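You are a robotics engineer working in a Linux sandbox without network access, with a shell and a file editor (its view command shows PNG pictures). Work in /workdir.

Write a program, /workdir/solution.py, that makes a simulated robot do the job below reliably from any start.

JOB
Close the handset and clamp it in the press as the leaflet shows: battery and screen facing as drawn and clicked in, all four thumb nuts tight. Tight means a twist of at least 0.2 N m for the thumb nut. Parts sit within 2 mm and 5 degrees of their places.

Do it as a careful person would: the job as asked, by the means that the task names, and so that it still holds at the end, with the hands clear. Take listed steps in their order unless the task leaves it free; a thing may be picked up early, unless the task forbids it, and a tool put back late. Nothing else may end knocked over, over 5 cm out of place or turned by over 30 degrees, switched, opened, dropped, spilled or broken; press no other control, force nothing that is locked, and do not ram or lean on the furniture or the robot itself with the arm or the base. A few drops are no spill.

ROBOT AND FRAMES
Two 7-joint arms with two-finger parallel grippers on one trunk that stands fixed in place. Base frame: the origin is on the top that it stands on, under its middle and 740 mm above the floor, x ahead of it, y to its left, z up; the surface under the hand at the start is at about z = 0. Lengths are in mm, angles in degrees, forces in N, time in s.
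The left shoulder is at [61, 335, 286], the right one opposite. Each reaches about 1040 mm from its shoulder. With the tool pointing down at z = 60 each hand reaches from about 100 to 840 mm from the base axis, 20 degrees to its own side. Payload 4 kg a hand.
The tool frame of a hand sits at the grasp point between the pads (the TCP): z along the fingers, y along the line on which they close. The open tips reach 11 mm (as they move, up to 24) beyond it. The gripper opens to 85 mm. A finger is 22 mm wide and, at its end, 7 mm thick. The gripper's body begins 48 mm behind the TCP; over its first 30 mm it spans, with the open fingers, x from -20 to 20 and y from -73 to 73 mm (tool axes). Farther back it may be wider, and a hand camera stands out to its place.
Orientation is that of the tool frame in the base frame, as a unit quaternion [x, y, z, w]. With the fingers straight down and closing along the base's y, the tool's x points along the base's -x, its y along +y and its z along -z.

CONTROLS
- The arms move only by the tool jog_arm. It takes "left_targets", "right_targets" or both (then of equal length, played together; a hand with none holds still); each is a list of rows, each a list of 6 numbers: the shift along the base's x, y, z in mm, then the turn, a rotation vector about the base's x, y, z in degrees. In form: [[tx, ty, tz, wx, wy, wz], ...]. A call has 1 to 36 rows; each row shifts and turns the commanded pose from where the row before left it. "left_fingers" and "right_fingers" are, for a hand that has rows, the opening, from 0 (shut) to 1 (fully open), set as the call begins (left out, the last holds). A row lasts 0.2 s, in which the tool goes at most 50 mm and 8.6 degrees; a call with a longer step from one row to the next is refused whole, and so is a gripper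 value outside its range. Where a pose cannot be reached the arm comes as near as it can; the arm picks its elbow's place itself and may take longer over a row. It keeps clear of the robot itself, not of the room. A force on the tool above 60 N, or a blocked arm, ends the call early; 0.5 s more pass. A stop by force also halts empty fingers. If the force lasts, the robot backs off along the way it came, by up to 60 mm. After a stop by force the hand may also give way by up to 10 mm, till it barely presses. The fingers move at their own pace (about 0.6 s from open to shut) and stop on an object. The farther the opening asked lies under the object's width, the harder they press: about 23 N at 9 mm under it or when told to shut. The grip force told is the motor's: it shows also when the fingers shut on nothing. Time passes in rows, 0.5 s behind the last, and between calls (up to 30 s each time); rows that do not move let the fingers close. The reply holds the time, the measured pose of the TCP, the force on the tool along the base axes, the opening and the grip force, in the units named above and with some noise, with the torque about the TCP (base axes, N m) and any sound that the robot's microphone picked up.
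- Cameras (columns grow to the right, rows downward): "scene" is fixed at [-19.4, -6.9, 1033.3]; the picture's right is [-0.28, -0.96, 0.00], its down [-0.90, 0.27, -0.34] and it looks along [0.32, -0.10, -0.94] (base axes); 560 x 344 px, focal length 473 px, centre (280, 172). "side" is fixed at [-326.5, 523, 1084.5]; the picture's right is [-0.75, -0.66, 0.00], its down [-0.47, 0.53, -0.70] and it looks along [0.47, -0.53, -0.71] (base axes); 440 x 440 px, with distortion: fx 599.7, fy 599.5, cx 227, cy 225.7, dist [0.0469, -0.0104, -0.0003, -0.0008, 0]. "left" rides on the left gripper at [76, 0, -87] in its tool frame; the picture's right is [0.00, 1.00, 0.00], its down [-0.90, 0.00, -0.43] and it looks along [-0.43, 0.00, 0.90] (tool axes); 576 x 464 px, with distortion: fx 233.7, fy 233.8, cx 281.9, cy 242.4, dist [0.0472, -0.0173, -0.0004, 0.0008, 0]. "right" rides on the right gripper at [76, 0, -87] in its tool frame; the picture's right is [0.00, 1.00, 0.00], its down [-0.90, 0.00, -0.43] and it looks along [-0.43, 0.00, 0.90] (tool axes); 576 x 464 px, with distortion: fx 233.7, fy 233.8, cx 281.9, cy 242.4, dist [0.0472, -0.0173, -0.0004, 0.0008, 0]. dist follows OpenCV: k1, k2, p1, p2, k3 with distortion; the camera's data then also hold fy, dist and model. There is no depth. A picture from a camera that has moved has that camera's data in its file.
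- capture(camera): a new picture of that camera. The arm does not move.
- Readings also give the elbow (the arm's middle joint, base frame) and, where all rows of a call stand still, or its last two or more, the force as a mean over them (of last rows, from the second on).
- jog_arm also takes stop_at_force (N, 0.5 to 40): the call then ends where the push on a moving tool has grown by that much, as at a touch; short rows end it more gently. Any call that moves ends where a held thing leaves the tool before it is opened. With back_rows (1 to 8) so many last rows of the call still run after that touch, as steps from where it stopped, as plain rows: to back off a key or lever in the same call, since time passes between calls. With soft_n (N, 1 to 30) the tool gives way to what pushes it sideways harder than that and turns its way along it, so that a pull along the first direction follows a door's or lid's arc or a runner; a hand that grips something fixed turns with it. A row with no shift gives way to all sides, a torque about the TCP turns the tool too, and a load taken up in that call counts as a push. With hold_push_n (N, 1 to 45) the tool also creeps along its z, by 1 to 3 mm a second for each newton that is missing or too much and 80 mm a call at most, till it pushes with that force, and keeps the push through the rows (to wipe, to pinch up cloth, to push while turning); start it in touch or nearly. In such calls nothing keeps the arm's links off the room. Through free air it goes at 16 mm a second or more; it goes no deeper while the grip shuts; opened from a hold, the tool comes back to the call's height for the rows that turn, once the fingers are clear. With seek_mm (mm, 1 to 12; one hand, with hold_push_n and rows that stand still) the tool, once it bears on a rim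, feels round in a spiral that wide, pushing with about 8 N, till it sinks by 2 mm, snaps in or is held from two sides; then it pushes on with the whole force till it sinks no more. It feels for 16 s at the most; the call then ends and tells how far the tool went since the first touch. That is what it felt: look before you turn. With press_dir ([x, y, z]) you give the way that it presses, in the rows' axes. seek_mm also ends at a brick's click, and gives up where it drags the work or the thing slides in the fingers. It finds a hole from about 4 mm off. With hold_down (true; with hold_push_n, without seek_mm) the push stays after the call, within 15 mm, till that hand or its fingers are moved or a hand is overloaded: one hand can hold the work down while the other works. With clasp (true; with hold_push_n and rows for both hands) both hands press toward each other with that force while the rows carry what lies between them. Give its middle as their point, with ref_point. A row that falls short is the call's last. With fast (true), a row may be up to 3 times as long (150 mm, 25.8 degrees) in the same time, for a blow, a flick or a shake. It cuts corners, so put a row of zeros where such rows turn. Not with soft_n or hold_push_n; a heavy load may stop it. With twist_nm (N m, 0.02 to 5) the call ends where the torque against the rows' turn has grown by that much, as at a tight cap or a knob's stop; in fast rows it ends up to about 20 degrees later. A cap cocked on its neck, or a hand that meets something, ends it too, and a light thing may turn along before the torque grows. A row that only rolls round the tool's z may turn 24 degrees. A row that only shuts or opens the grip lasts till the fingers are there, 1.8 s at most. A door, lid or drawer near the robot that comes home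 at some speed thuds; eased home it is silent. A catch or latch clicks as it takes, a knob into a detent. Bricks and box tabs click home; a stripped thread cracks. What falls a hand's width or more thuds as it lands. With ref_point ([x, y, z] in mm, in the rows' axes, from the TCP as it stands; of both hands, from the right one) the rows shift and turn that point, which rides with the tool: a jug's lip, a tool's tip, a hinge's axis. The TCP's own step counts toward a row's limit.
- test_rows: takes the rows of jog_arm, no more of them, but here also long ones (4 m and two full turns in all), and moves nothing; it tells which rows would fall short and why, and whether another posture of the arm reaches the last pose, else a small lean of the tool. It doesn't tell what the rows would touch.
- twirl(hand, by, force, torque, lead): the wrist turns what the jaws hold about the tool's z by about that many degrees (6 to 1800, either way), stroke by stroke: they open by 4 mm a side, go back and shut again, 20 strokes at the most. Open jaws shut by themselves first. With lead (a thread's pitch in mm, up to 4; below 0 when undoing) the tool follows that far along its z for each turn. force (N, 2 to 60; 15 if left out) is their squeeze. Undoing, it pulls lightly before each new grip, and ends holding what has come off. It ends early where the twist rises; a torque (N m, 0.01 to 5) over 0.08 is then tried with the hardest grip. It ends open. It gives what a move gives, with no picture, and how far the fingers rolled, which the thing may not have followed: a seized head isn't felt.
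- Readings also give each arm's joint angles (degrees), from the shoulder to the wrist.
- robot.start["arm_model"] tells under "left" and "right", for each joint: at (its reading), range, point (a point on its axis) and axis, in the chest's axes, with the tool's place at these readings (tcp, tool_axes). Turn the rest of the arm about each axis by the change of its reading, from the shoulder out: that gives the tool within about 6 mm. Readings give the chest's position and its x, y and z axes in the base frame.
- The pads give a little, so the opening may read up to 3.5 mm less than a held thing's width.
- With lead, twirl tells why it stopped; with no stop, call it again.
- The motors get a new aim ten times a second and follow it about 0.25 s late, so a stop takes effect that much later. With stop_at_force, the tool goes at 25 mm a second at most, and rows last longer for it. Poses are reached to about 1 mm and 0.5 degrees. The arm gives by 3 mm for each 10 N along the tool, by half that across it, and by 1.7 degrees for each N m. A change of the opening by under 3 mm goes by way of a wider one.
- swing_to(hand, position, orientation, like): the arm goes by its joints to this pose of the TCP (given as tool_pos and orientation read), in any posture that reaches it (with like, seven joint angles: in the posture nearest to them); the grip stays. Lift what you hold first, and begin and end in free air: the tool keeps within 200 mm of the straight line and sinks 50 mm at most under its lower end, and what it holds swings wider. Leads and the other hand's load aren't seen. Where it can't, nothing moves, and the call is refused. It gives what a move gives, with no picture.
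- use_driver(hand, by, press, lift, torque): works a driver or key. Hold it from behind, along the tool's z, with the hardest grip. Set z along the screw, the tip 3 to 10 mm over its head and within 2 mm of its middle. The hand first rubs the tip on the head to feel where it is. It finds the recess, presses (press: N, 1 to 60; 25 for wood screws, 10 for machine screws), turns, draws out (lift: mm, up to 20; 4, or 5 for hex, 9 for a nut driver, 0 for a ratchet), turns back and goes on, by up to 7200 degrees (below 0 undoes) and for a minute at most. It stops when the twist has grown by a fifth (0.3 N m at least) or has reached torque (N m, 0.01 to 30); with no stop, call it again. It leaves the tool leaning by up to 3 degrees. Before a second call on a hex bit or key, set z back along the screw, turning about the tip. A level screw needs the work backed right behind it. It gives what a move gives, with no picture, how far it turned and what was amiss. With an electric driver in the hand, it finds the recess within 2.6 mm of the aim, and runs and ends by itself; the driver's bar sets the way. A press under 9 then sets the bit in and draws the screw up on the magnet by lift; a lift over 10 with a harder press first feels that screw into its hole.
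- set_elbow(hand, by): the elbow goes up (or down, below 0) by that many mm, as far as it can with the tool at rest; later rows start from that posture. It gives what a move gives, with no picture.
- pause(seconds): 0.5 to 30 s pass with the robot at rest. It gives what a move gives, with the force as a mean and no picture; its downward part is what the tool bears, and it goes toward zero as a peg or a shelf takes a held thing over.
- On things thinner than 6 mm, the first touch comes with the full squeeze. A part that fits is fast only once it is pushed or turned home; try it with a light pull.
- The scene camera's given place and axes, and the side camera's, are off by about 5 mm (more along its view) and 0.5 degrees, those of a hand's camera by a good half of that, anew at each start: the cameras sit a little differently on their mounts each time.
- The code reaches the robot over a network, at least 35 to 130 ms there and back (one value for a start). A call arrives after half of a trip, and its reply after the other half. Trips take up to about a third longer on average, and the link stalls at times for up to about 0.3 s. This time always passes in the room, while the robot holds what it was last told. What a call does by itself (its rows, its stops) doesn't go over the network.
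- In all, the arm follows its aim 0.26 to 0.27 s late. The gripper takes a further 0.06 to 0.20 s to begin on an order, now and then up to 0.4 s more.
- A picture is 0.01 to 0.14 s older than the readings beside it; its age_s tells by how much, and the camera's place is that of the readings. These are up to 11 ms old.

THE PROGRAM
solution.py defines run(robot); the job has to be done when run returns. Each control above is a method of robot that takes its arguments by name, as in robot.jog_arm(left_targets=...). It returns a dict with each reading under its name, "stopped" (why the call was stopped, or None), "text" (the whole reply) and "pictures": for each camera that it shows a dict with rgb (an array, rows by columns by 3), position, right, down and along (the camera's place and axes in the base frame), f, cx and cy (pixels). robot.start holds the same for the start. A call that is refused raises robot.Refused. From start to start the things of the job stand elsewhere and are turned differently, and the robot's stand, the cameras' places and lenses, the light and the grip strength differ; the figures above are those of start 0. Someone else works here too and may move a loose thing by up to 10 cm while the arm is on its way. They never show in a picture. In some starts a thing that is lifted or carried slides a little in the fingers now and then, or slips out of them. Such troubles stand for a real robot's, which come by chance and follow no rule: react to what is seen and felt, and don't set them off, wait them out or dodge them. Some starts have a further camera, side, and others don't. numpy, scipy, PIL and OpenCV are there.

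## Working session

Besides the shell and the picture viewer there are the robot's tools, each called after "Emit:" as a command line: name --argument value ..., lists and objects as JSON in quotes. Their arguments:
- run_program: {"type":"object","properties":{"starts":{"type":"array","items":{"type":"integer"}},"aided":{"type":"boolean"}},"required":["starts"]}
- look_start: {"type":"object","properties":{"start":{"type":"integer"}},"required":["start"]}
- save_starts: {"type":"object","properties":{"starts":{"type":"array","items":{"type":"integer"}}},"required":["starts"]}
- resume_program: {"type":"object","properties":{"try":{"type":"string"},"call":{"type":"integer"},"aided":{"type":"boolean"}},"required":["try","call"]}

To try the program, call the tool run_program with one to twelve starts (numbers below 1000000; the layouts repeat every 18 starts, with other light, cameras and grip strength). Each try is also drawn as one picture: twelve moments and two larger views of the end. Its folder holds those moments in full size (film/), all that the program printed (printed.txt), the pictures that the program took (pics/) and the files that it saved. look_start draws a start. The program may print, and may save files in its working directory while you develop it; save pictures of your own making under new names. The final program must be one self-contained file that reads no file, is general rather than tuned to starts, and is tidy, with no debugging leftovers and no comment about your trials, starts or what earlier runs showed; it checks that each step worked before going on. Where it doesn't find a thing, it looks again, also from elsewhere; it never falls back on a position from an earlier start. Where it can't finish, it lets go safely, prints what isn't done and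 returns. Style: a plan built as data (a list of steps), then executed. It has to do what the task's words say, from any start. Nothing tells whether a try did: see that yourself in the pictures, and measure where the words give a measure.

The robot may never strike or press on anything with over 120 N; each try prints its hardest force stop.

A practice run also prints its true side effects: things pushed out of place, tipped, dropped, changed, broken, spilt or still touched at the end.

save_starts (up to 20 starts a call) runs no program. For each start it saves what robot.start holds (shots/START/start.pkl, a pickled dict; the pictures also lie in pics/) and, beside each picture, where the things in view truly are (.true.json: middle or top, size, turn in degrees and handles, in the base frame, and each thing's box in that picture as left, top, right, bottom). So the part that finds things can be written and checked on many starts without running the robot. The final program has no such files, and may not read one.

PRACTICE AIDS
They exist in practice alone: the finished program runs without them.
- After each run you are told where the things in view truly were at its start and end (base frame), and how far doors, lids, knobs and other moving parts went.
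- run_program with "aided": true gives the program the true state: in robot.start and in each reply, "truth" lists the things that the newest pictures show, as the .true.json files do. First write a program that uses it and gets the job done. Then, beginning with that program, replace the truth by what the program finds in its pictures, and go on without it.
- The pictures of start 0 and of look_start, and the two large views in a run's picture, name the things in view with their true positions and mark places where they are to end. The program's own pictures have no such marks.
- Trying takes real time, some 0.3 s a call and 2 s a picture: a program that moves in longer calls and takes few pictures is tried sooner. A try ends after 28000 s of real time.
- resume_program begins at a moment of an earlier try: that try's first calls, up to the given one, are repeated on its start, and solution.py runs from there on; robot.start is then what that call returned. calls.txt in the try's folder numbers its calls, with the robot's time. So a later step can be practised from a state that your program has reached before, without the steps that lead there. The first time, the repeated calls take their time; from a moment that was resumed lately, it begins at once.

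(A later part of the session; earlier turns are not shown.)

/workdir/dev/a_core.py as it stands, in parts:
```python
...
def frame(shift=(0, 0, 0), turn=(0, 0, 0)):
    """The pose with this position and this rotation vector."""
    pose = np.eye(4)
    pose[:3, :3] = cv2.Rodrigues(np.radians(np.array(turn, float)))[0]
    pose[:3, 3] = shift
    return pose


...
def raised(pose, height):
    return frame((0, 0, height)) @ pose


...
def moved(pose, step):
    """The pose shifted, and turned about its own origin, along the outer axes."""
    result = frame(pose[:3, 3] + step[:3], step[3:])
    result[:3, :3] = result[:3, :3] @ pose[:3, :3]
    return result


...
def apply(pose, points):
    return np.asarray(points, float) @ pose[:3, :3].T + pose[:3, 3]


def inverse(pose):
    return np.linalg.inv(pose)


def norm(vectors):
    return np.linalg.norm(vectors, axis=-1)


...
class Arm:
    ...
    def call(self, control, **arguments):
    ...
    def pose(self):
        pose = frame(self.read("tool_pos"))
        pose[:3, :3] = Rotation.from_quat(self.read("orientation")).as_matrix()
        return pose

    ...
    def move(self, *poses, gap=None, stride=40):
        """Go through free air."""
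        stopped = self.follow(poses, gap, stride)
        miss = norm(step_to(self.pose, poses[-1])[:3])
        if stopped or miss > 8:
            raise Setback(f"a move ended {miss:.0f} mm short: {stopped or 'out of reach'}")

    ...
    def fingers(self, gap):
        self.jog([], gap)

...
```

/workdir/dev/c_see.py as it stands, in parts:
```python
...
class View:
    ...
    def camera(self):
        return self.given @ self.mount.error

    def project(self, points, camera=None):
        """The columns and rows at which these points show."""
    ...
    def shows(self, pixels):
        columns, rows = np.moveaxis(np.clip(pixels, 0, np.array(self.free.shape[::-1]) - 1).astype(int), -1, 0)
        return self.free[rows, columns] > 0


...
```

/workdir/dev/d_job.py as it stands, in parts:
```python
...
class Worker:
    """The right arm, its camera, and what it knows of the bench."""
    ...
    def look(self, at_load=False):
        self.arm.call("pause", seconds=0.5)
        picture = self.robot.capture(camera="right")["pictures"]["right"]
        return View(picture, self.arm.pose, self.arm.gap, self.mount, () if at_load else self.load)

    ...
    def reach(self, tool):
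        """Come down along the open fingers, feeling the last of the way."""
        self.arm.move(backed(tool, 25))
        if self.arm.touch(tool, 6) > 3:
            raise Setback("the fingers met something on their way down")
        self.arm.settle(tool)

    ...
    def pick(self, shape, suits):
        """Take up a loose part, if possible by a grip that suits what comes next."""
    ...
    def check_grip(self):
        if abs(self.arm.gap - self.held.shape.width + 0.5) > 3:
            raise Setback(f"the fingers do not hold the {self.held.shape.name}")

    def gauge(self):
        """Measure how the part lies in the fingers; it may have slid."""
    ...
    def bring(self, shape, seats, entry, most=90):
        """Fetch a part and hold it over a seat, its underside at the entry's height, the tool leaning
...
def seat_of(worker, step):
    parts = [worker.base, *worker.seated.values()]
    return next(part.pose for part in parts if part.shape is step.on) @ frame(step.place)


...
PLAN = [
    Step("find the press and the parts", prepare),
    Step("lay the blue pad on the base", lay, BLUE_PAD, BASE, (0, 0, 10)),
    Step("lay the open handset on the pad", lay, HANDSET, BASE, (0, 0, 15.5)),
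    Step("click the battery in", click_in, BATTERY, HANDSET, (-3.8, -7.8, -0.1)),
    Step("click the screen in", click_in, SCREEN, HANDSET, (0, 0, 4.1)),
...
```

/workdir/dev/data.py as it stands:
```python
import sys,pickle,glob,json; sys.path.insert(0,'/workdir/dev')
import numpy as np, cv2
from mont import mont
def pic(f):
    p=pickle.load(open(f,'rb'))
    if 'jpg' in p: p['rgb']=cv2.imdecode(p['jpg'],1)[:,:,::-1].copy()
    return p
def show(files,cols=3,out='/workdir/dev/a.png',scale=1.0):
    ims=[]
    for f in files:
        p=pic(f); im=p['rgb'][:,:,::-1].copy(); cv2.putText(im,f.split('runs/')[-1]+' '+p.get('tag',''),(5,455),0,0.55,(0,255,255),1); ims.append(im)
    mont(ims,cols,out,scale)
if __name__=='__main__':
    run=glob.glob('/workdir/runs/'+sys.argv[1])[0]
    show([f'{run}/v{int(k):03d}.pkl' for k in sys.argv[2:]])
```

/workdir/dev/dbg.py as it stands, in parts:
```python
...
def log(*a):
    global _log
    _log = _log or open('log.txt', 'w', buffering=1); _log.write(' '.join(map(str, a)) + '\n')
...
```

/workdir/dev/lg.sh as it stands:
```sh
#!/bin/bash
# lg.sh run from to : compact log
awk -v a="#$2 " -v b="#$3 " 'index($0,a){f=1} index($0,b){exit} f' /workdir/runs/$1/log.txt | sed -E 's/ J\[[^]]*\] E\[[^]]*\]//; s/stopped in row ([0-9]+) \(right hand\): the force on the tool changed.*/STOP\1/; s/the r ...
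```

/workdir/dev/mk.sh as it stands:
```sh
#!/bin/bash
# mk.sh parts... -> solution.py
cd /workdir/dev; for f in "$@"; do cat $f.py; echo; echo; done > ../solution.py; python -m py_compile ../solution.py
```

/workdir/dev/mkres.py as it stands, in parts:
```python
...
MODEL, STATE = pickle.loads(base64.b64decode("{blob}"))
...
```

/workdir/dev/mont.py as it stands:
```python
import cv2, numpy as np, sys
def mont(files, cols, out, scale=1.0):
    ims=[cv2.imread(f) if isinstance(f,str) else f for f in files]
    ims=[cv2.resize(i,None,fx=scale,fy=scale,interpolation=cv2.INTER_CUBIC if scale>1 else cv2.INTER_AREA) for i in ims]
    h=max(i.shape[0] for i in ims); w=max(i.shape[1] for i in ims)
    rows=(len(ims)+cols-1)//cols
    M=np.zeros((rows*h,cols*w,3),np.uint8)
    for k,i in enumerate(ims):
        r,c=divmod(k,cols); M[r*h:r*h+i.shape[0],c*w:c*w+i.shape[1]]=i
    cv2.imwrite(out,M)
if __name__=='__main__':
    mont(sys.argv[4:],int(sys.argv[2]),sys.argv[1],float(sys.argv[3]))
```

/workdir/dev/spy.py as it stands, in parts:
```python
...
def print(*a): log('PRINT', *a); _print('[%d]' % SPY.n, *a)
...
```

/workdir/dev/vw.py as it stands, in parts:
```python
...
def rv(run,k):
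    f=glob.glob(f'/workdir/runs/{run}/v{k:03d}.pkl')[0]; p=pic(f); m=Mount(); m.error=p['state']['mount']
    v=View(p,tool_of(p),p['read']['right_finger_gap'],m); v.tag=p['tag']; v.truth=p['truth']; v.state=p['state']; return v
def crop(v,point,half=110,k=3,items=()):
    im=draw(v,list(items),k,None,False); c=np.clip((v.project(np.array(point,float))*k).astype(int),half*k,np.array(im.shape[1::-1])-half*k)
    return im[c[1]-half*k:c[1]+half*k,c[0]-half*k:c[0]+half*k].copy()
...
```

```bash
cd /workdir/dev; ./lg.sh 023_start16 108 130 200; echo ...; ./lg.sh 023_start16 155 190 200
```

```text
  #108 j1 t169/343 [341.9, -413.2, 58.1] h0.3 tilt0.3 gap0.0 F[0 0 0] 
  #109 j1 fing=0 t170/343 [363.8, -412.6, 58.0] h0.3 tilt0.2 gap0.0 F[-1  1  0] 
  #110 j11 stop=10 t172/346 [364.5, -413.8, 49.5] h0.2 tilt0.3 gap0.0 F[0 0 2] STOP11
@ lower short 3.1
  #111 j1 t173/347 [364.0, -413.7, 58.4] h0.3 tilt0.3 gap0.0 F[0 0 1] 
  #112 j2 fing=0 t174/348 [316.4, -412.7, 57.9] h0.2 tilt0.4 gap0.0 F[ 1  0 -1] 
  #113 j11 stop=10 t177/351 [317.7, -413.1, 49.4] h0.3 tilt0.3 gap0.0 F[0 0 2] STOP11
@ lower short 3.0
  #114 j1 t178/352 [317.4, -413.0, 57.6] h0.2 tilt0.4 gap0.0 F[0 0 0] 
  #115 j1 t178/352 [317.9, -412.7, 97.8] h0.3 tilt0.4 gap0.0 F[ 0 -1  0] 
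=== click the screen in  (call 115, t 178)
  #116 j7 fing=71 t180/354 [241.2, -172.7, 81.2] h-0.9 tilt2.4 gap71.1 F[0 1 1] 
  #118 capture v024 confirm screen
@ confirm screen at [ 238.4 -172.    16. ] slope 0.0 err [-0.6 -1.   0. ] yaw 0.1 ttilt 0
  #119 j1 t183/356 [240.3, -172.6, 59.0] h-0.9 tilt2.6 gap71.1 F[ 1 -1  0] 
  #120 j6 stop=6 t184/358 [239.0, -171.6, 34.0] h-0.9 tilt2.7 gap71.1 F[0 0 0] 
  #121 j1 fing=50 t186/359 [238.9, -171.5, 34.1] h-0.8 tilt2.7 gap58.8 F[ 0 -1  0] 
  #122 j2 t187/361 [240.0, -172.1, 82.4] h-1.3 tilt2.1 gap58.8 F[ 0  0 -1] 
  #123 j7 t188/362 [271.9, -228.1, 86.2] h-2.5 tilt2.5 gap48.0 F[0 0 0] stopped in row 4 (right hand): the held thing left the tool; the commanded pose is now the measured one
SETBACK in bring the part slipped out of the fingers
PRINT click the screen in: the part slipped out of the fingers
  #125 j1 fing=60 t191/364 [271.7, -227.9, 86.1] h-2.5 tilt2.5 gap60.0 F[ 0  1 -1] 
  #126 j10 stop=10 t194/366 [271.8, -227.1, 134.1] h-2.5 tilt2.5 gap60.0 F[0 0 0] 
  #128 capture v025 check_press 
@ check_press 
@ recover 
...
  #155 capture v034 survey 
  #156 j8 fing=85 t228/397 [384.8, -556.1, 230.2] h-30.0 tilt0.4 gap85.2 F[0 0 1] 
  #158 capture v035 survey 
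  #159 j4 fing=85 t231/400 [384.9, -706.0, 230.0] h-44.8 tilt0.1 gap85.2 F[ 0 -1  0] 
  #161 capture v036 survey 
  #162 j8 fing=85 t236/403 [345.8, -407.1, 230.6] h-15.4 tilt0.4 gap85.2 F[1 0 1] 
  #164 capture v037 survey 
@ survey 
@    screen [ 262.  -221.6   18.2] slope 2 score 0.88 n4
@    red pad [ 385.7 -173.9   16.5] slope 0 score 0.94 n3
@    clear plate [ 418.7 -648.2    9. ] slope 0 score 0.83 n4
@    thumb nut [ 209.5 -432.5    7.5] slope 0 score 0.74 n9
@    thumb nut [ 303.5 -510.6   12.5] slope 0 score 0.63 n7
@    thumb nut [  98.9 -680.     7.5] slope 0 score 0.62 n5
@    thumb nut [ 111.5 -500.1    7.5] slope 0 score 0.51 n4
@    sleeve [ 451.  -361.6    9.5] slope 0 score 0.88 n7
@    sleeve [ 185.2 -608.9    9.5] slope 0 score 0.87 n6
@    sleeve [ 143.1 -436.9    9.5] slope 0 score 0.80 n7
@    sleeve [ 131.9 -579.7    9.5] slope 0 score 0.80 n5
  #165 j16 fing=85 t252/424 [274.2, -264.4, 111.0] h105.2 tilt0.3 gap85.2 F[-1  0  0] 
  #167 capture v038 pick screen
  #168 j19 fing=85 t257/429 [230.5, -190.5, 111.0] h-44.8 tilt0.3 gap85.2 F[ 1 -1  1] 
  #170 capture v039 pick screen
  #171 j6 fing=71 t260/432 [264.6, -221.2, 84.9] h0.5 tilt3.4 gap71.3 F[ 0 -1  0] 
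  #173 capture v040 confirm screen
@ confirm screen at [ 261.9 -221.9   18.2] slope 1.9 err [-0.1 -0.9  2.2] yaw -0.5 ttilt 2
  #174 j1 t262/434 [263.7, -222.4, 61.0] h0.3 tilt3.2 gap71.3 F[0 0 0] 
  #175 j5 stop=6 t264/435 [263.8, -221.7, 36.5] h0.3 tilt3.2 gap71.3 F[0 0 0] 
  #176 j1 t265/436 [263.8, -221.7, 36.6] h0.8 tilt3.2 gap71.3 F[0 0 0] 
  #177 j1 t266/436 [261.9, -221.9, 36.5] h0.3 tilt3.2 gap71.3 F[0 0 0] 
  #178 j1 t266/437 [263.5, -221.8, 36.4] h0.6 tilt2.9 gap71.3 F[ 0 -1  0] 
  #179 j1 fing=50 t268/439 [263.5, -221.9, 37.2] h0.7 tilt2.7 gap58.7 F[0 1 0] 
  #180 j2 t269/440 [265.2, -221.6, 84.6] h0.3 tilt3.3 gap58.7 F[-1 -1  0] 
  #181 j6 t270/442 [311.1, -322.0, 94.6] h-2.6 tilt4.2 gap48.1 F[0 1 0] stopped in row 5 (right hand): the held thing left the tool; the commanded pose is now the measured one
SETBACK in bring the part slipped out of the fingers
PRINT click the screen in: the part slipped out of the fingers
  #183 j1 fing=60 t273/443 [310.8, -321.4, 94.4] h-2.5 tilt4.2 gap60.9 F[0 0 0] 
  #184 j10 stop=10 t276/445 [311.1, -321.8, 142.2] h-2.5 tilt4.0 gap60.9 F[ 0 -1  1] 
  #186 capture v041 check_press 
@ check_press 
@ recover 
  #188 capture v042 inspect screen
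@   measure score 0.17 err [ 0.8 -0.9 -2.6  2.4  0.7 -0.3]
  #189 j6 fing=85 t281/449 [343.3, -405.2, 101.8] h44.7 tilt0.0 gap84.7 F[ 0  0 -1] 
```

```bash
cd /workdir/dev; cat ds.py | head -40; cat > t1.py <<'E'
from vw import *
ims=[]
for run,k,pt in (('023_start17',30,None),('023_start17',31,None),('023_start16',41,None),('023_start16',45,None)):
    try: v=rv(run,k)
    except Exception as e: print(e); continue
    print(run,k,v.tag,v.tool[:3,3])
    ims.append(cv2.resize(v.image.astype(np.uint8),None,fx=1.5,fy=1.5))
cv2.imwrite('a.png',np.vstack([np.hstack(ims[:2]),np.hstack(ims[2:4])])[:,:,::-1])
E
python t1.py; grep -n "capture" ../runs/023_start17/log.txt | sed -n 24,45p
```

```text
import sys,pickle,glob,time,os; sys.path.insert(0,'/workdir/dev'); sys.path.insert(0,'/workdir')
import numpy as np, cv2
np.set_printoptions(precision=2, suppress=True, linewidth=220)
cv2.setNumThreads(1)
G={}
for f in ['a_core','b_parts','c_see','truth']:
    if os.path.exists(f'/workdir/dev/{f}.py'): exec(compile(open(f'/workdir/dev/{f}.py').read(),f'/workdir/dev/{f}.py','exec'),globals())
from data import pic
from mont import mont
RUNS={int(r.split('start')[1]):r for r in glob.glob('/workdir/runs/01[23]_start*')}
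def tool_of(p):
    T=frame(p['read']['right_tool_pos']); T[:3,:3]=Rotation.from_quat(p['read']['right_orientation']).as_matrix(); return T
def files(s): return sorted(glob.glob(RUNS[s]+'/v*.pkl'))
def truths(s): return true_parts(pickle.load(open(RUNS[s]+'/things.pkl','rb')))
def view(f,mount):
    p=pic(f); v=View(p,tool_of(p),p['read']['right_finger_gap'],mount); v.tag=p['tag']; v.truth=p['truth']; return v
def views(s,cal=True):
    m=Mount()
    if cal: m.error=pickle.load(open('/workdir/dev/cals.pkl','rb'))[s]
    return [view(f,m) for f in files(s)]
def draw(v,items,k=3,half=None,mask=True):
    im=cv2.resize(np.uint8(v.image[:,:,::-1]),None,fx=k,fy=k,interpolation=cv2.INTER_CUBIC)
    if mask:
        for c in cv2.findContours(v.free,cv2.RETR_LIST,cv2.CHAIN_APPROX_SIMPLE)[0]: cv2.polylines(im,[c*k+k//2],True,(255,0,255),1)
    for sh,pose in items:
        pts=edges(sh,apply(inverse(pose),v.camera[:3,3]))[0]
        for u in (v.project(apply(pose,pts))+.5)*k-.5: cv2.circle(im,tuple(np.int32(u*8)),9,(0,255,0),-1,cv2.LINE_AA,3)
    if half:
        c=np.clip((v.project(items[0][1][:3,3])*k).astype(int),half,np.array(im.shape[1::-1])-half); im=im[c[1]-half:c[1]+half,c[0]-half:c[0]+half].copy()
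    return im
023_start17 30 survey  [223.5  44.9 230.5]
023_start17 31 survey  [327.8 184.4 231.1]
023_start16 41 check_press  [ 310.9 -321.8  142.2]
023_start16 45 survey  [ 175.2 -704.8  228.7]
152:  #113 capture v023 check_press 
156:  #115 capture v024 inspect battery
160:  #118 capture v025 inspect battery
164:  #121 capture v026 inspect battery
169:  #124 capture v027 survey 
172:  #127 capture v028 survey 
175:  #130 capture v029 survey 
178:  #133 capture v030 survey 
181:  #136 capture v031 survey 
184:  #139 capture v032 survey 
187:  #142 capture v033 survey 
191:  #146 capture v034 survey 
194:  #149 capture v035 survey 
198:  #153 capture v036 survey 
201:  #156 capture v037 survey 
204:  #159 capture v038 survey 
207:  #162 capture v039 survey 
210:  #165 capture v040 survey 
213:  #168 capture v041 survey 
216:  #171 capture v042 survey 
219:  #174 capture v043 survey 
223:  #178 capture v044 survey 
```

View /workdir/dev/a.png

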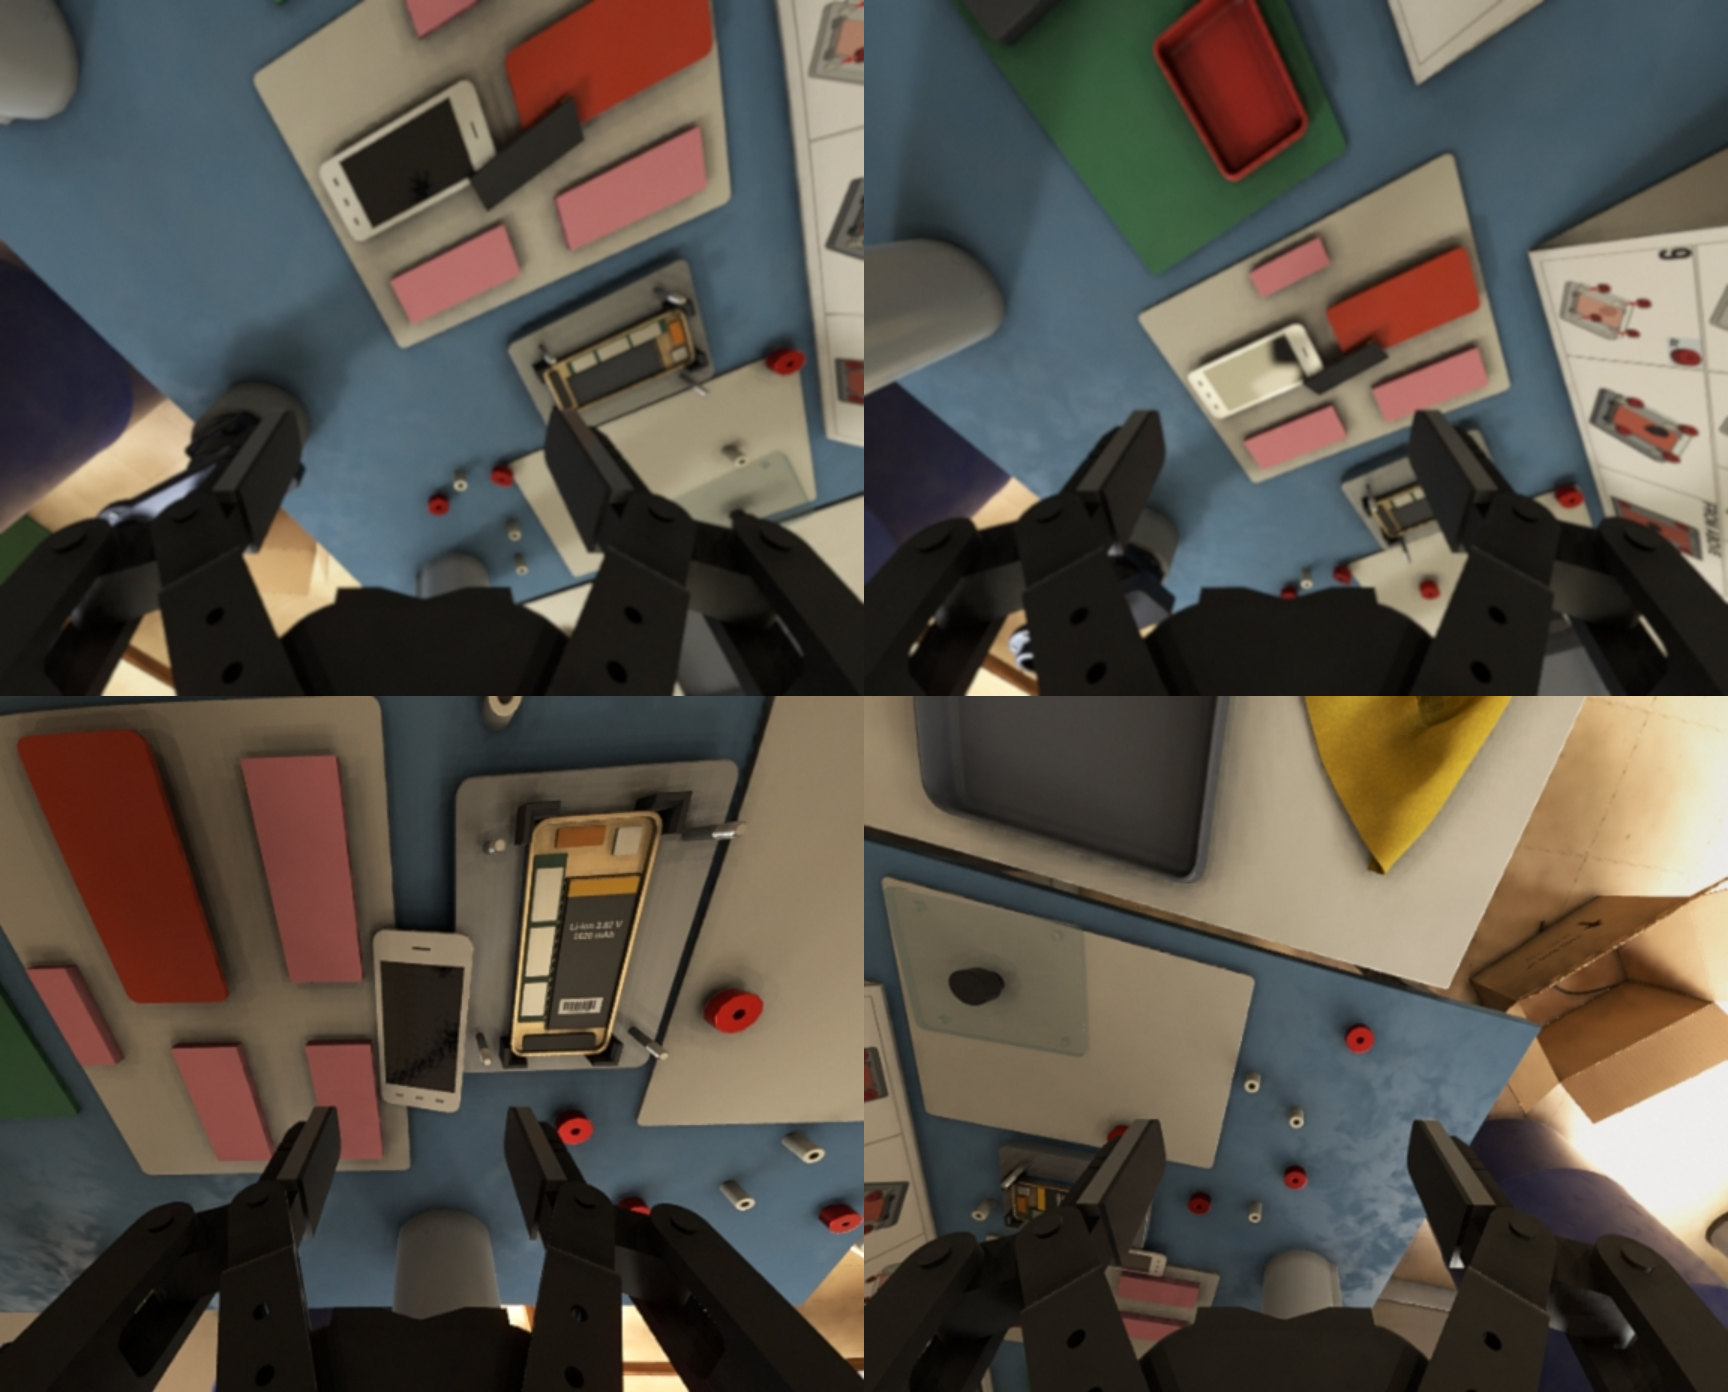

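```bash
cd /workdir/dev; ./lg.sh 023_start3 186 202 200; echo ....; ./lg.sh 023_start7 212 227 200; echo ....; ./lg.sh 023_start12 305 326 200; echo; grep -A7 "^@ survey" ../runs/023_start0/log.txt | grep -i "sleeve\|survey"; grep -A14 "^@ survey" ../runs/023_start12/log.txt | grep -i "sleeve \[\|survey"
```

```text
  #187 capture v029 gauge red pad
@ gauge red pad change [ 0.3  0.1 -0.3  0.  -0.8  0.2] at [ 347.2 -105.3   85.5] slope 0.6 err [ 0.2 -0.3  1. ] yaw -0.3 ttilt 0
  #188 j2 t287/432 [344.0, -104.8, 53.8] h0.5 tilt0.7 gap59.1 F[ 0  0 -1] 
  #189 j4 stop=7 t288/434 [344.1, -104.8, 49.1] h0.3 tilt0.8 gap59.1 F[0 0 0] STOP4
@ lower short 1.1
  #190 j1 fing=67 t290/436 [344.1, -104.9, 49.2] h0.3 tilt0.9 gap66.8 F[ 1 -1  1] 
  #191 j2 t291/437 [344.6, -105.7, 97.2] h0.3 tilt0.9 gap66.8 F[-1  0  0] 
  #193 capture v030 inspect red pad
@   measure score 0.59 err [-0.3 -0.4  0.   0.   0.   0.1]
@ inspect red pad off [-0.3 -0.4  0.   0.   0.   0.1] at [ 344.8 -105.5   32. ] slope 0.0 err [-0.2 -0.5 -0.5] yaw 0.1 ttilt 0
=== put sleeve 1 on its stud  (call 193, t 292)
  #194 j8 fing=32 t295/442 [309.7, -387.5, 80.0] h-15.1 tilt0.1 gap32.1 F[ 0 -2  0] 
  #196 capture v031 confirm sleeve
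@ confirm sleeve at [ 309.6 -389.1   16. ] slope 1.5 err [ 0.6 -0.1  1.5] yaw 0.0 ttilt 0
  #197 j1 t297/445 [307.0, -389.0, 62.5] h-14.9 tilt1.1 gap32.1 F[0 0 0] 
  #198 j6 stop=6 t299/446 [307.6, -390.9, 37.6] h-14.8 tilt1.6 gap32.1 F[ 0 -1  0] 
  #199 j1 t300/447 [309.3, -389.6, 36.5] h-14.8 tilt1.6 gap32.1 F[ 1 -1  0] 
  #200 j1 fing=5 t301/448 [309.2, -389.7, 36.5] h-14.8 tilt1.6 gap5.6 F[-1 -1  0] 
SETBACK in pick the fingers do not hold the sleeve
SETBACK in bring the fingers do not hold the sleeve
PRINT put sleeve 1 on its stud: the fingers do not hold the sleeve
....
  #212 j14 stop=4 t309/431 [293.9, -454.1, 46.1] h105.1 tilt0.2 gap14.1 F[0 0 1] STOP14
@ lower short -0.1
  #213 j1 fing=22 t310/432 [293.9, -454.0, 46.0] h105.5 tilt0.2 gap22.1 F[0 1 0] 
  #214 j2 t312/432 [293.8, -454.9, 93.6] h105.5 tilt0.4 gap22.1 F[0 0 0] 
  #216 capture v035 check_press 
@ check_press 
=== put sleeve 3 on its stud  (call 216, t 313)
  #217 j23 fing=32 t319/440 [147.0, -611.4, 78.6] h-75.2 tilt2.4 gap32.0 F[0 0 0] 
  #219 capture v036 confirm sleeve
@ confirm sleeve at [ 148.4 -614.2    9.5] slope 0.0 err [-0.6  0.8  0. ] yaw 0.0 ttilt 0
  #220 j1 t321/442 [147.3, -612.8, 54.0] h-75.0 tilt2.5 gap32.0 F[0 0 0] 
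  #221 j5 stop=6 t323/443 [148.0, -612.3, 30.3] h-75.0 tilt2.7 gap32.0 F[0 0 0] 
  #222 j1 t324/444 [147.8, -613.7, 30.3] h-75.0 tilt2.5 gap32.0 F[0 0 0] 
  #223 j1 t325/445 [149.1, -612.8, 30.0] h-75.0 tilt2.4 gap32.0 F[0 0 0] 
  #224 j1 t326/445 [147.6, -613.1, 29.9] h-75.0 tilt2.7 gap32.0 F[ 0  1 -1] 
  #225 j1 fing=5 t327/446 [147.4, -613.2, 30.0] h-75.0 tilt2.7 gap6.1 F[0 0 0] 
SETBACK in pick the fingers do not hold the sleeve
SETBACK in bring the fingers do not hold the sleeve
PRINT put sleeve 3 on its stud: the fingers do not hold the sleeve
....
  #305 j1 t446/653 [291.8, 0.1, 83.2] h90.0 tilt14.0 gap14.0 F[0 0 0] 
  #306 j1 t447/654 [293.5, -0.0, 83.1] h89.9 tilt14.0 gap14.0 F[0 1 0] 
  #307 j9 stop=4 t448/655 [292.7, -0.5, 79.1] h90.0 tilt14.0 gap14.0 F[0 0 0] STOP3
@ lower short 17.5
  #308 j3 hold=5 seek=4 pres=[0, 0, -1] t456/665 [293.5, -2.7, 45.2] h90.0 tilt13.6 gap14.0 F[0 0 1] went: [0.7, -2.3, -33.9] | stopped in row 3 (right hand): it sank and bears again, or is held from 
  #309 j1 fing=22 t457/666 [293.5, -2.7, 45.1] h90.0 tilt13.6 gap21.9 F[0 1 1] 
  #310 j2 t458/667 [292.3, -3.6, 94.0] h90.0 tilt13.6 gap21.9 F[ 0 -1  0] 
  #312 capture v058 check_press 
@ check_press 
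=== put sleeve 4 on its stud  (call 312, t 459)
  #313 j12 fing=85 t463/672 [268.0, -394.9, 110.0] h44.8 tilt0.2 gap85.3 F[0 0 1] 
  #315 capture v059 pick sleeve
  #316 j14 fing=85 t467/675 [275.2, -333.0, 109.8] h-59.8 tilt0.0 gap85.3 F[ 1 -1  0] 
  #318 capture v060 pick sleeve
  #319 j25 fing=32 t474/681 [301.5, -316.3, 57.2] h88.0 tilt47.8 gap32.2 F[0 0 0] 
  #321 capture v061 confirm sleeve
@ confirm sleeve at [ 298.5 -368.1    6.6] slope 87.0 err [ 0.5 -0.1 -0.4] yaw 0.0 ttilt 90
  #322 j1 t476/683 [300.1, -333.8, 41.8] h88.5 tilt48.2 gap32.2 F[0 0 0] 
  #323 j6 stop=6 t478/685 [298.8, -344.4, 28.8] h88.6 tilt48.1 gap32.2 F[-1  0  0] STOP6
SETBACK in pick the fingers met something on their way down
SETBACK in bring the fingers met something on their way down
PRINT put sleeve 4 on its stud: the fingers met something on their way down
  #325 j1 fing=42 t480/688 [298.1, -343.4, 28.5] h88.3 tilt48.2 gap42.4 F[ 0 -1  1] 

@ survey 
@ survey 
@    sleeve [ 193.2 -282.9    7.6] slope 88 score 0.47 n17 cpu 118.5
SETBACK in pick no sleeve is to be seen within reach
@ survey 
@    sleeve [ 193.2 -282.8    7.7] slope 88 score 0.46 n18 cpu 108.0
SETBACK in pick no sleeve is to be seen within reach
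@ survey 
@    sleeve [ 193.3 -282.8    7.6] slope 88 score 0.46 n18 cpu 100.5
SETBACK in pick no sleeve is to be seen within reach
@ survey 
@    sleeve [476.5 -55.8   9.5] slope 0 score 0.87 n16
@    sleeve [ 224.7 -279.1   14.5] slope 0 score 0.84 n17
@    sleeve [ 310.9 -191.1   14.5] slope 0 score 0.77 n23
@    sleeve [ 298.4 -368.1    7.4] slope 87 score 0.43 n12 cpu 85.4
@ survey 
@    sleeve [  90.5 -373.1   28.5] slope 0 score 0.43 n4 cpu 143.7
@ survey 
@    sleeve [ 298.5 -367.9    7.4] slope 87 score 0.43 n11 cpu 140.4
@ survey 
@    sleeve [ 298.5 -368.1    7.2] slope 88 score 0.43 n11 cpu 137.5
```

```bash
cd /workdir/dev; ./lg.sh 023_start3 200 212 200; grep -A9 "^@ survey" ../runs/023_start3/log.txt | grep -i "sleeve \[\|survey";  grep -A14 "^@ survey" ../runs/023_start7/log.txt | grep -i "sleeve \[\|survey"; cat > t1.py <<'E'
from vw import *
ims=[]
for run,k,pt in (('023_start12',59,(298,-368,7)),('023_start12',60,(298,-368,7)),('023_start12',61,(298,-368,7))):
    v=rv(run,k); ims.append(crop(v,pt,90,3))
import glob
best=[]
for f in sorted(glob.glob('/workdir/runs/023_start0/v*.pkl'))[:75]:
    k=int(f[-7:-4]); v=rv('023_start0',k) if k>8 else None
    if v is None: continue
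    p=v.project(np.array([194,-283,7.]))
    if v.shows(p): best.append((norm(v.camera[:3,3]-[194,-283,7]),k))
for d,k in sorted(best)[:3]: ims.append(crop(rv('023_start0',k),(194,-283,7),90,3))
cv2.imwrite('a.png',np.vstack([np.hstack(ims[:3]),np.hstack(ims[3:6])]))
E
python t1.py
```

```text
  #200 j1 fing=5 t301/448 [309.2, -389.7, 36.5] h-14.8 tilt1.6 gap5.6 F[-1 -1  0] 
SETBACK in pick the fingers do not hold the sleeve
SETBACK in bring the fingers do not hold the sleeve
PRINT put sleeve 1 on its stud: the fingers do not hold the sleeve
  #202 j1 fing=16 t304/450 [309.2, -389.7, 36.5] h-14.8 tilt1.6 gap15.3 F[0 0 0] 
  #203 j10 stop=10 t306/452 [309.0, -390.2, 83.4] h-14.8 tilt1.6 gap15.3 F[0 0 1] 
  #205 capture v032 check_press 
  #206 j9 fing=85 t311/456 [317.1, -137.5, 192.7] h44.7 tilt0.2 gap84.9 F[0 0 0] 
  #208 capture v033 check_press 
@ check_press 
@ recover 
  #209 j8 fing=24 t315/460 [395.5, -58.3, 101.4] h105.0 tilt0.3 gap24.1 F[-1  0  1] 
  #210 j1 t316/461 [395.4, -55.6, 77.9] h104.9 tilt0.3 gap24.1 F[0 0 0] 
  #211 j5 stop=6 t318/462 [397.6, -58.2, 53.6] h105.0 tilt0.3 gap24.1 F[ 0  0 -1] 
@ survey 
@ survey 
@    sleeve [193.9 -68.8   9.5] slope 0 score 0.84 n8
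@    sleeve [ 154.  -233.7    9.5] slope 0 score 0.81 n7
@    sleeve [ 107.2 -161.9    9.5] slope 0 score 0.75 n4
@    sleeve [ 315.6 -329.8   14.5] slope 0 score 0.75 n5 cpu 7.8
@ survey 
@    sleeve [ 464.8 -382.3    9.5] slope 0 score 0.82 n11
@    sleeve [ 177.5 -343.8    9.5] slope 0 score 0.79 n11
@    sleeve [ 391.8 -682.6   14.5] slope 0 score 0.76 n4
@    sleeve [ 147.9 -615.     9.5] slope 0 score 0.71 n5 cpu 34.0
@ survey 
@    sleeve [ 177.9 -343.7    9.5] slope 0 score 0.73 n7
@    sleeve [  97.  -622.1    9.5] slope 0 score 0.70 n5 cpu 8.6
```

View /workdir/dev/a.png

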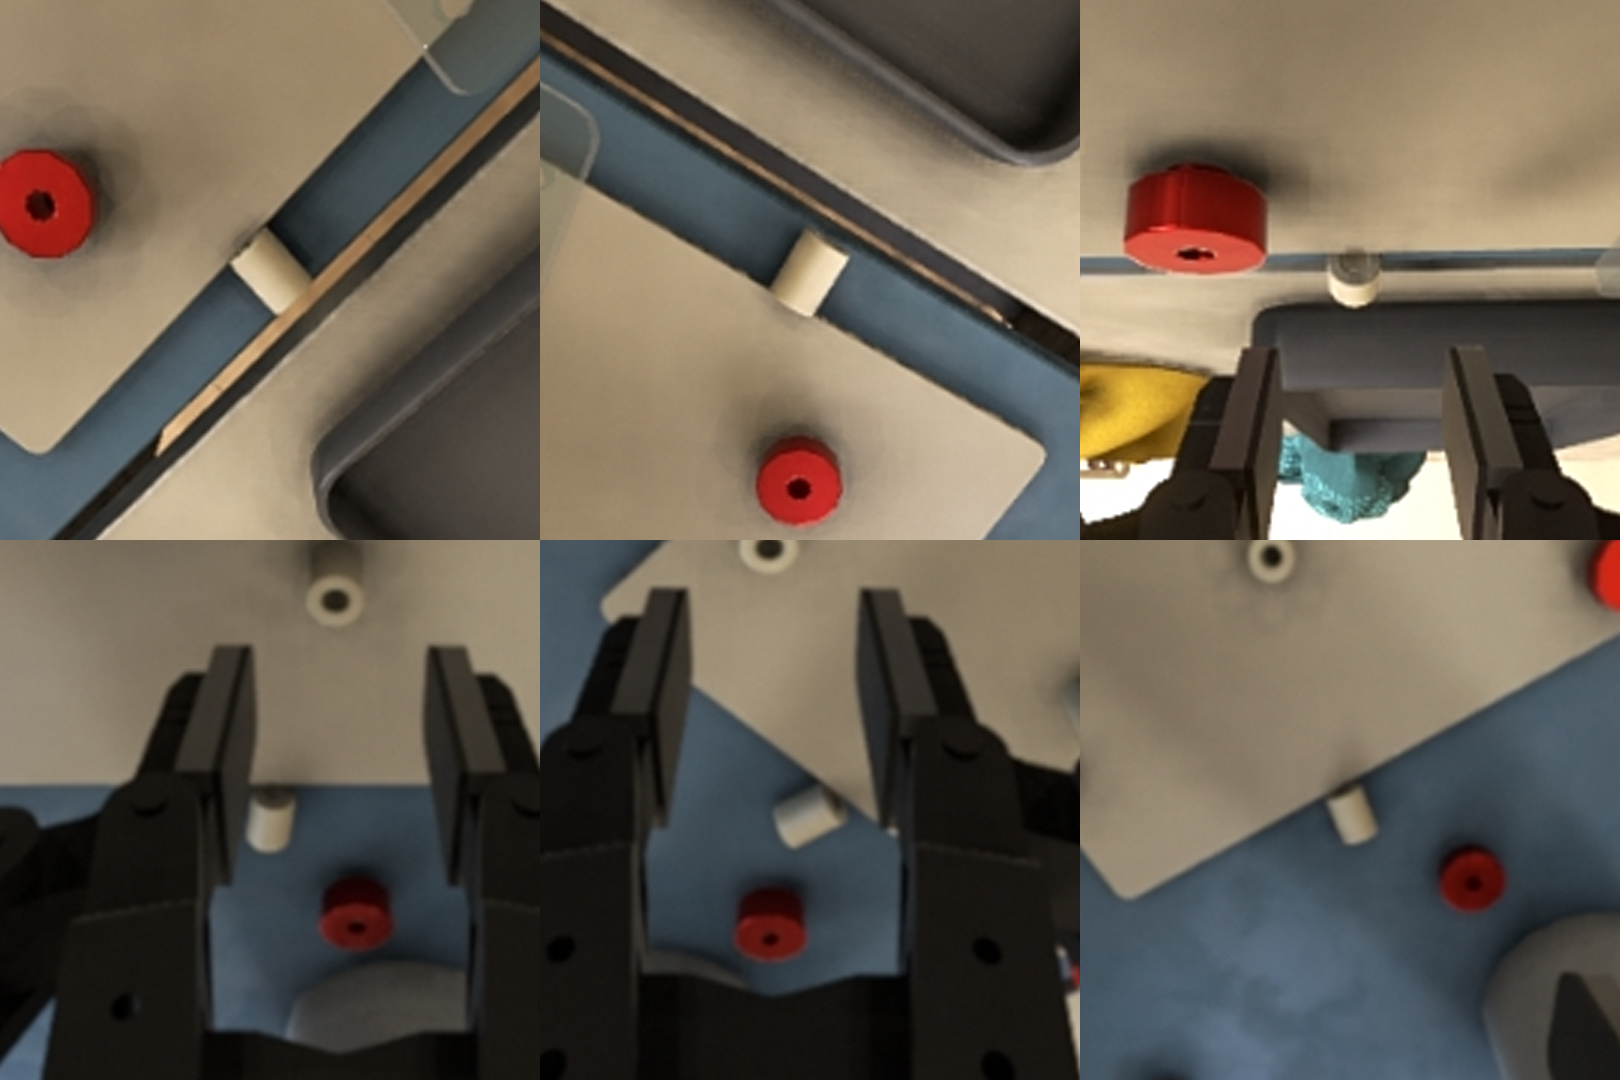

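```bash
cd /workdir/dev; grep -n "left the tool" ../runs/02*/log.txt | cut -c1-150; ./lg.sh 022_start17 95 125 170; python - <<'E'
from vw import *
import json
for run,k in (('023_start17',31),('023_start16',41)):
    v=rv(run,k)
    for t in v.truth:
        if t['name'] not in ('thumb nut','stop sleeve'): print({a:b for a,b in t.items() if a not in ('box','boxes')})
    print()
E
```

```text
../runs/021_start1/log.txt:139:  #100 jog_a targ=1 fing=50 t184/198 [142.2, -22.8, 40.4] h1.0 tilt2.4 gap50.5 F[0 0 0] Tz0.00 J[ 63  32 -12 130  12  2
../runs/022_start17/log.txt:147:  #110 jog_a targ=1 t172/346 [343.6, -112.6, 59.7] h-0.1 tilt0.1 gap24.2 F[0 0 0] Tz0.03 J[ 44  30   9 123  -9  28 -28
../runs/023_start16/log.txt:170:  #123 jog_a targ=7 t188/362 [271.9, -228.1, 86.2] h-2.5 tilt2.5 gap48.0 F[0 0 0] Tz-0.02 J[ 16  18  -9 140   4  24 -3
../runs/023_start16/log.txt:250:  #181 jog_a targ=6 t270/442 [311.1, -322.0, 94.6] h-2.6 tilt4.2 gap48.1 F[0 1 0] Tz-0.03 J[ -3  19  -5 135   2  31  -
../runs/023_start17/log.txt:145:  #108 jog_a targ=9 t170/323 [339.8, 60.4, 90.4] h1.0 tilt0.4 gap21.9 F[0 1 0] Tz0.03 J[ 62  37  11  98  -9  46 -45] E
  #95 j2 t153/328 [344.6, -104.9, 89.2] h-0.0 tilt0.5 gap67.0 F[0 0 1] 
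  #97 capture v021 inspect open handset
@   measure score 0.63 err [-0.7 -0.3  0.   0.   0.  -0.1]
@ inspect open handset off [-0.7 -0.3  0.   0.   0.  -0.1] at [ 344.7 -104.6   23.5] slope 0.0 err [-0.3  0.4  0. ] yaw -0.0 ttilt 0
=== click the battery in  (call 97, t 154)
  #98 j8 fing=45 t158/332 [339.3, 198.5, 85.8] h-4.1 tilt0.1 gap45.3 F[0 0 0] 
  #100 capture v022 confirm battery
@ confirm battery at [338.4 198.5  16. ] slope 0.0 err [0.4 0.5 0. ] yaw -0.0 ttilt 0
  #101 j1 t160/334 [338.4, 197.3, 63.7] h-4.1 tilt0.1 gap45.3 F[ 0  0 -1] 
  #102 j6 stop=6 t162/335 [338.8, 199.5, 39.9] h-3.6 tilt0.4 gap45.3 F[0 0 0] 
  #103 j1 t162/336 [338.4, 198.0, 37.8] h-4.1 tilt0.3 gap45.3 F[0 0 0] 
  #104 j1 fing=24 t164/338 [338.4, 198.0, 37.9] h-4.1 tilt0.3 gap32.8 F[0 0 0] 
  #105 j2 t165/339 [337.4, 199.3, 86.1] h-4.1 tilt0.0 gap32.8 F[-1  1 -2] 
  #106 j9 t168/342 [340.0, -111.7, 100.7] h-0.1 tilt0.2 gap32.8 F[-1  1 -1] 
  #108 capture v023 gauge battery
@ gauge battery change [-1.4 -0.2  0.2  0.  -0.2 -0.1] at [ 338.6 -111.4   78.2] slope 0.3 err [-0.4  0.6 -0.8] yaw -0.0 ttilt 0
  #109 j2 t171/345 [343.4, -112.5, 59.3] h-0.1 tilt0.1 gap32.8 F[ 0 -1 -1] 
  #110 j1 t172/346 [343.6, -112.6, 59.7] h-0.1 tilt0.1 gap24.2 F[0 0 0] stopped in row 1 (right hand): the held thing left the tool; the commanded pose is now the measure
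  #111 j1 t172/347 [342.1, -112.4, 59.9] h-0.1 tilt0.2 gap24.2 F[0 0 0] 
  #112 j6 stop=7 t174/348 [341.3, -112.6, 49.5] h-0.1 tilt0.2 gap24.2 F[0 0 2] heard: snap | STOP6
@ lower short 3.6
PRINT click the battery in: the fingers do not hold the battery
  #113 j1 fing=34 t175/349 [342.1, -113.2, 49.3] h-0.1 tilt0.2 gap34.4 F[ 0 -1  2] 
  #114 j10 stop=10 t178/350 [342.5, -112.5, 97.7] h-0.1 tilt0.2 gap34.4 F[ 1  0 -1] 
  #116 capture v024 check_press 
@ check_press 
@ recover 
  #117 j12 fing=85 t182/354 [175.3, -403.8, 230.8] h-30.1 tilt0.2 gap85.4 F[-2  0 -1] 
  #119 capture v025 survey 
  #120 j14 fing=85 t187/358 [173.2, -255.3, 229.5] h30.0 tilt0.1 gap85.4 F[-1  0 -1] 
  #122 capture v026 survey 
  #123 j5 fing=85 t191/361 [175.6, -104.7, 230.1] h59.7 tilt0.1 gap85.4 F[0 0 1] 
{'name': 'press base', 'centre': [345.0, -105.0, 25.0], 'size': [128.0, 160.0, 50.0], 'yaw': -90.0, 'tilt': 0, 'foot_top_z': [0.0, 50.0]}
{'name': 'blue silicone pad', 'centre': [345.0, -105.0, 18.0], 'size': [59.0, 124.0, 4.0], 'yaw': -90.0, 'tilt': 0, 'foot_top_z': [16.0, 20.0]}
{'name': 'red silicone pad', 'centre': [406.0, 118.0, 17.0], 'size': [59.0, 124.0, 5.0], 'yaw': -94.0, 'tilt': 0, 'foot_top_z': [14.0, 19.0]}
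{'name': 'open handset', 'centre': [345.0, -105.0, 23.0], 'size': [59.0, 124.0, 7.0], 'yaw': -90.0, 'tilt': 0, 'foot_top_z': [20.0, 27.0]}
{'name': 'press plate', 'centre': [411.0, -375.0, 22.0], 'size': [118.0, 144.0, 34.0], 'yaw': 100.0, 'tilt': 0, 'foot_top_z': [5.0, 39.0]}
{'name': 'long battery', 'centre': [336.0, 90.0, 19.0], 'size': [33.0, 80.0, 4.0], 'yaw': 100.0, 'tilt': 151, 'foot_top_z': [5.0, 33.0]}
{'name': 'new screen', 'centre': [259.0, 129.0, 16.0], 'size': [59.0, 124.0, 4.0], 'yaw': -94.0, 'tilt': 0, 'foot_top_z': [14.0, 18.0]}
{'name': 'parts board', 'centre': [331.0, 105.0, 7.0], 'size': [230.0, 296.0, 14.0], 'yaw': -94.0, 'tilt': 0, 'foot_top_z': [0.0, 14.0]}

{'name': 'press base', 'centre': [345.0, -405.0, 25.0], 'size': [128.0, 160.0, 50.0], 'yaw': -90.0, 'tilt': 0, 'foot_top_z': [0.0, 50.0]}
{'name': 'blue silicone pad', 'centre': [346.0, -405.0, 18.0], 'size': [59.0, 124.0, 4.0], 'yaw': -90.0, 'tilt': 0, 'foot_top_z': [16.0, 20.0]}
{'name': 'red silicone pad', 'centre': [386.0, -174.0, 17.0], 'size': [59.0, 124.0, 5.0], 'yaw': -91.0, 'tilt': 0, 'foot_top_z': [14.0, 19.0]}
{'name': 'open handset', 'centre': [345.0, -405.0, 23.0], 'size': [59.0, 124.0, 7.0], 'yaw': -90.0, 'tilt': 0, 'foot_top_z': [20.0, 27.0]}
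{'name': 'press plate', 'centre': [418.0, -648.0, 22.0], 'size': [118.0, 144.0, 34.0], 'yaw': 93.0, 'tilt': 0, 'foot_top_z': [5.0, 39.0]}
{'name': 'long battery', 'centre': [341.0, -413.0, 24.0], 'size': [33.0, 80.0, 4.0], 'yaw': -90.0, 'tilt': 0, 'foot_top_z': [22.0, 26.0]}
{'name': 'new screen', 'centre': [297.0, -319.0, 13.0], 'size': [59.0, 124.0, 4.0], 'yaw': -94.0, 'tilt': 12, 'foot_top_z': [4.0, 22.0]}
{'name': 'parts board', 'centre': [311.0, -190.0, 7.0], 'size': [230.0, 296.0, 14.0], 'yaw': -91.0, 'tilt': 0, 'foot_top_z': [0.0, 14.0]}
```

```bash
cd /workdir/dev; cat > x1.py <<'E'
SQ = 4
def grasp(self, part, tool):
    self.reach(tool)
    miss = apply(inverse(tool), self.arm.pose[:3, 3]) * [1, 0, 1]
    self.arm.fingers(part.shape.width - SQ)
    log('grip', self.arm.reply['right_grasp_force'])
    self.held, self.grip = part, inverse(part.pose) @ tool @ frame(miss)
    self.check_grip()
Worker.grasp = grasp
def experiment(w):
    step = PLAN[STATE['step']]
    try:
        w.bring(step.shape, [(0, raised(seat_of(w, step), 7))], w.deck + 20)
        log('no slip')
    except Setback as e:
        log('slip', e)
    w.arm.call('pause', seconds=1)
    w.arm.move(raised(w.arm.pose, 60))
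    w.look()
    for t in SPY.truth:
        if t['name'] in ('long battery', 'new screen'): print(t['name'], t['centre'], t['tilt'])
E
ls ../runs/023_start17/state* ../runs/023_start16/state*; python mkres.py 023_start17 state096 x1.py
```

```text
../runs/023_start16/state000.pkl
../runs/023_start16/state048.pkl
../runs/023_start16/state065.pkl
../runs/023_start16/state082.pkl
../runs/023_start16/state115.pkl
../runs/023_start17/state000.pkl
../runs/023_start17/state052.pkl
../runs/023_start17/state075.pkl
../runs/023_start17/state096.pkl
```

Emit:
resume_program --try "023_start17" --call 96 --aided true

```text
start 17: the program ran to its end; ended at 184 s after 23 calls; force stops 0; side effects: sp battery is still touched; picture: runs/024_start17/film.png
truly, at the start (base frame, mm): press base middle [345.0, -105.0, 25.0], turned -90.0 degrees; blue silicone pad middle [253.0, 39.0, 16.0], turned -94.0 degrees; red silicone pad middle [406.0, 118.0, 17.0], turned -94.0 degrees; open handset middle [400.0, 28.0, 17.0], turned -94.0 degrees; press plate middle [411.0, -375.0, 22.0], turned 100.0 degrees; stop sleeve middle [151.0, -171.0, 10.0], turned 70.0 degrees; stop sleeve middle [171.0, -275.0, 10.0], turned -125.0 degrees; stop sleeve middle [154.0, -338.0, 10.0], turned -8.0 degrees; stop sleeve middle [424.0, -280.0, 15.0], turned 142.0 degrees; long battery middle [338.0, 198.0, 16.0], turned -94.0 degrees; new screen middle [259.0, 129.0, 16.0], turned -94.0 degrees; thumb nut middle [111.0, -193.0, 8.0], turned 94.0 degrees; thumb nut middle [483.0, -185.0, 13.0], turned 118.0 degrees; thumb nut middle [197.0, -188.0, 10.0], turned 161.0 degrees; thumb nut middle [286.0, -268.0, 13.0], turned -104.0 degrees; parts board middle [353.0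, -295.0, 3.0], turned -90.0 degrees
truly, at the end (base frame, mm): press base middle [345.0, -105.0, 25.0], turned -90.0 degrees; blue silicone pad middle [345.0, -105.0, 18.0], turned -90.0 degrees; red silicone pad middle [406.0, 118.0, 17.0], turned -94.0 degrees; open handset middle [345.0, -105.0, 23.0], turned -90.0 degrees; press plate middle [411.0, -375.0, 22.0], turned 100.0 degrees; stop sleeve middle [151.0, -171.0, 10.0], turned 70.0 degrees; stop sleeve middle [171.0, -275.0, 10.0], turned -125.0 degrees; stop sleeve middle [154.0, -338.0, 10.0], turned -8.0 degrees; stop sleeve middle [424.0, -280.0, 15.0], turned 142.0 degrees; long battery middle [342.0, -113.0, 96.0], turned -91.0 degrees; new screen middle [259.0, 129.0, 16.0], turned -94.0 degrees; thumb nut middle [111.0, -193.0, 8.0], turned 94.0 degrees; thumb nut middle [483.0, -185.0, 13.0], turned 118.0 degrees; thumb nut middle [197.0, -188.0, 10.0], turned 161.0 degrees; thumb nut middle [286.0, -268.0, 13.0], turned -104.0 degrees; parts board middle [353.0, -295.0, 3.0], turned -90.0 degrees
[23] long battery [342.0, -113.0, 96.0] 2
[23] new screen [259.0, 129.0, 16.0] 0
```

```bash
cd /workdir/dev; cat > x1.py <<'E'
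SQ = 4
def grasp(self, part, tool):
    self.reach(tool)
    miss = apply(inverse(tool), self.arm.pose[:3, 3]) * [1, 0, 1]
    self.arm.fingers(part.shape.width - SQ)
    print('grip', self.arm.reply['right_grasp_force'], self.arm.reply['clock'])
    self.held, self.grip = part, inverse(part.pose) @ tool @ frame(miss)
    self.check_grip()
Worker.grasp = grasp
def experiment(w):
    step = PLAN[STATE['step']]
    try:
        w.pick(step.shape, lambda g: True)
        a = w.arm.pose
        for k in range(12):
            w.arm.move(moved(a, np.array([0, -170, 0, 0, 0, 0.])), a)
            if k % 3 == 0: w.gauge()
        print('no slip', w.arm.reply['clock'])
    except Setback as e:
        print('slip', e, w.arm.reply['clock'], w.arm.pose[:3, 3])
    w.arm.call('pause', seconds=1)
    w.arm.move(raised(w.arm.pose, 60))
    w.look()
    for t in SPY.truth:
        if t['name'] in ('long battery', 'new screen'): print(t['name'], t['centre'], t['tilt'])
E
python mkres.py 023_start17 state096 x1.py
```

```text
(no output)
```

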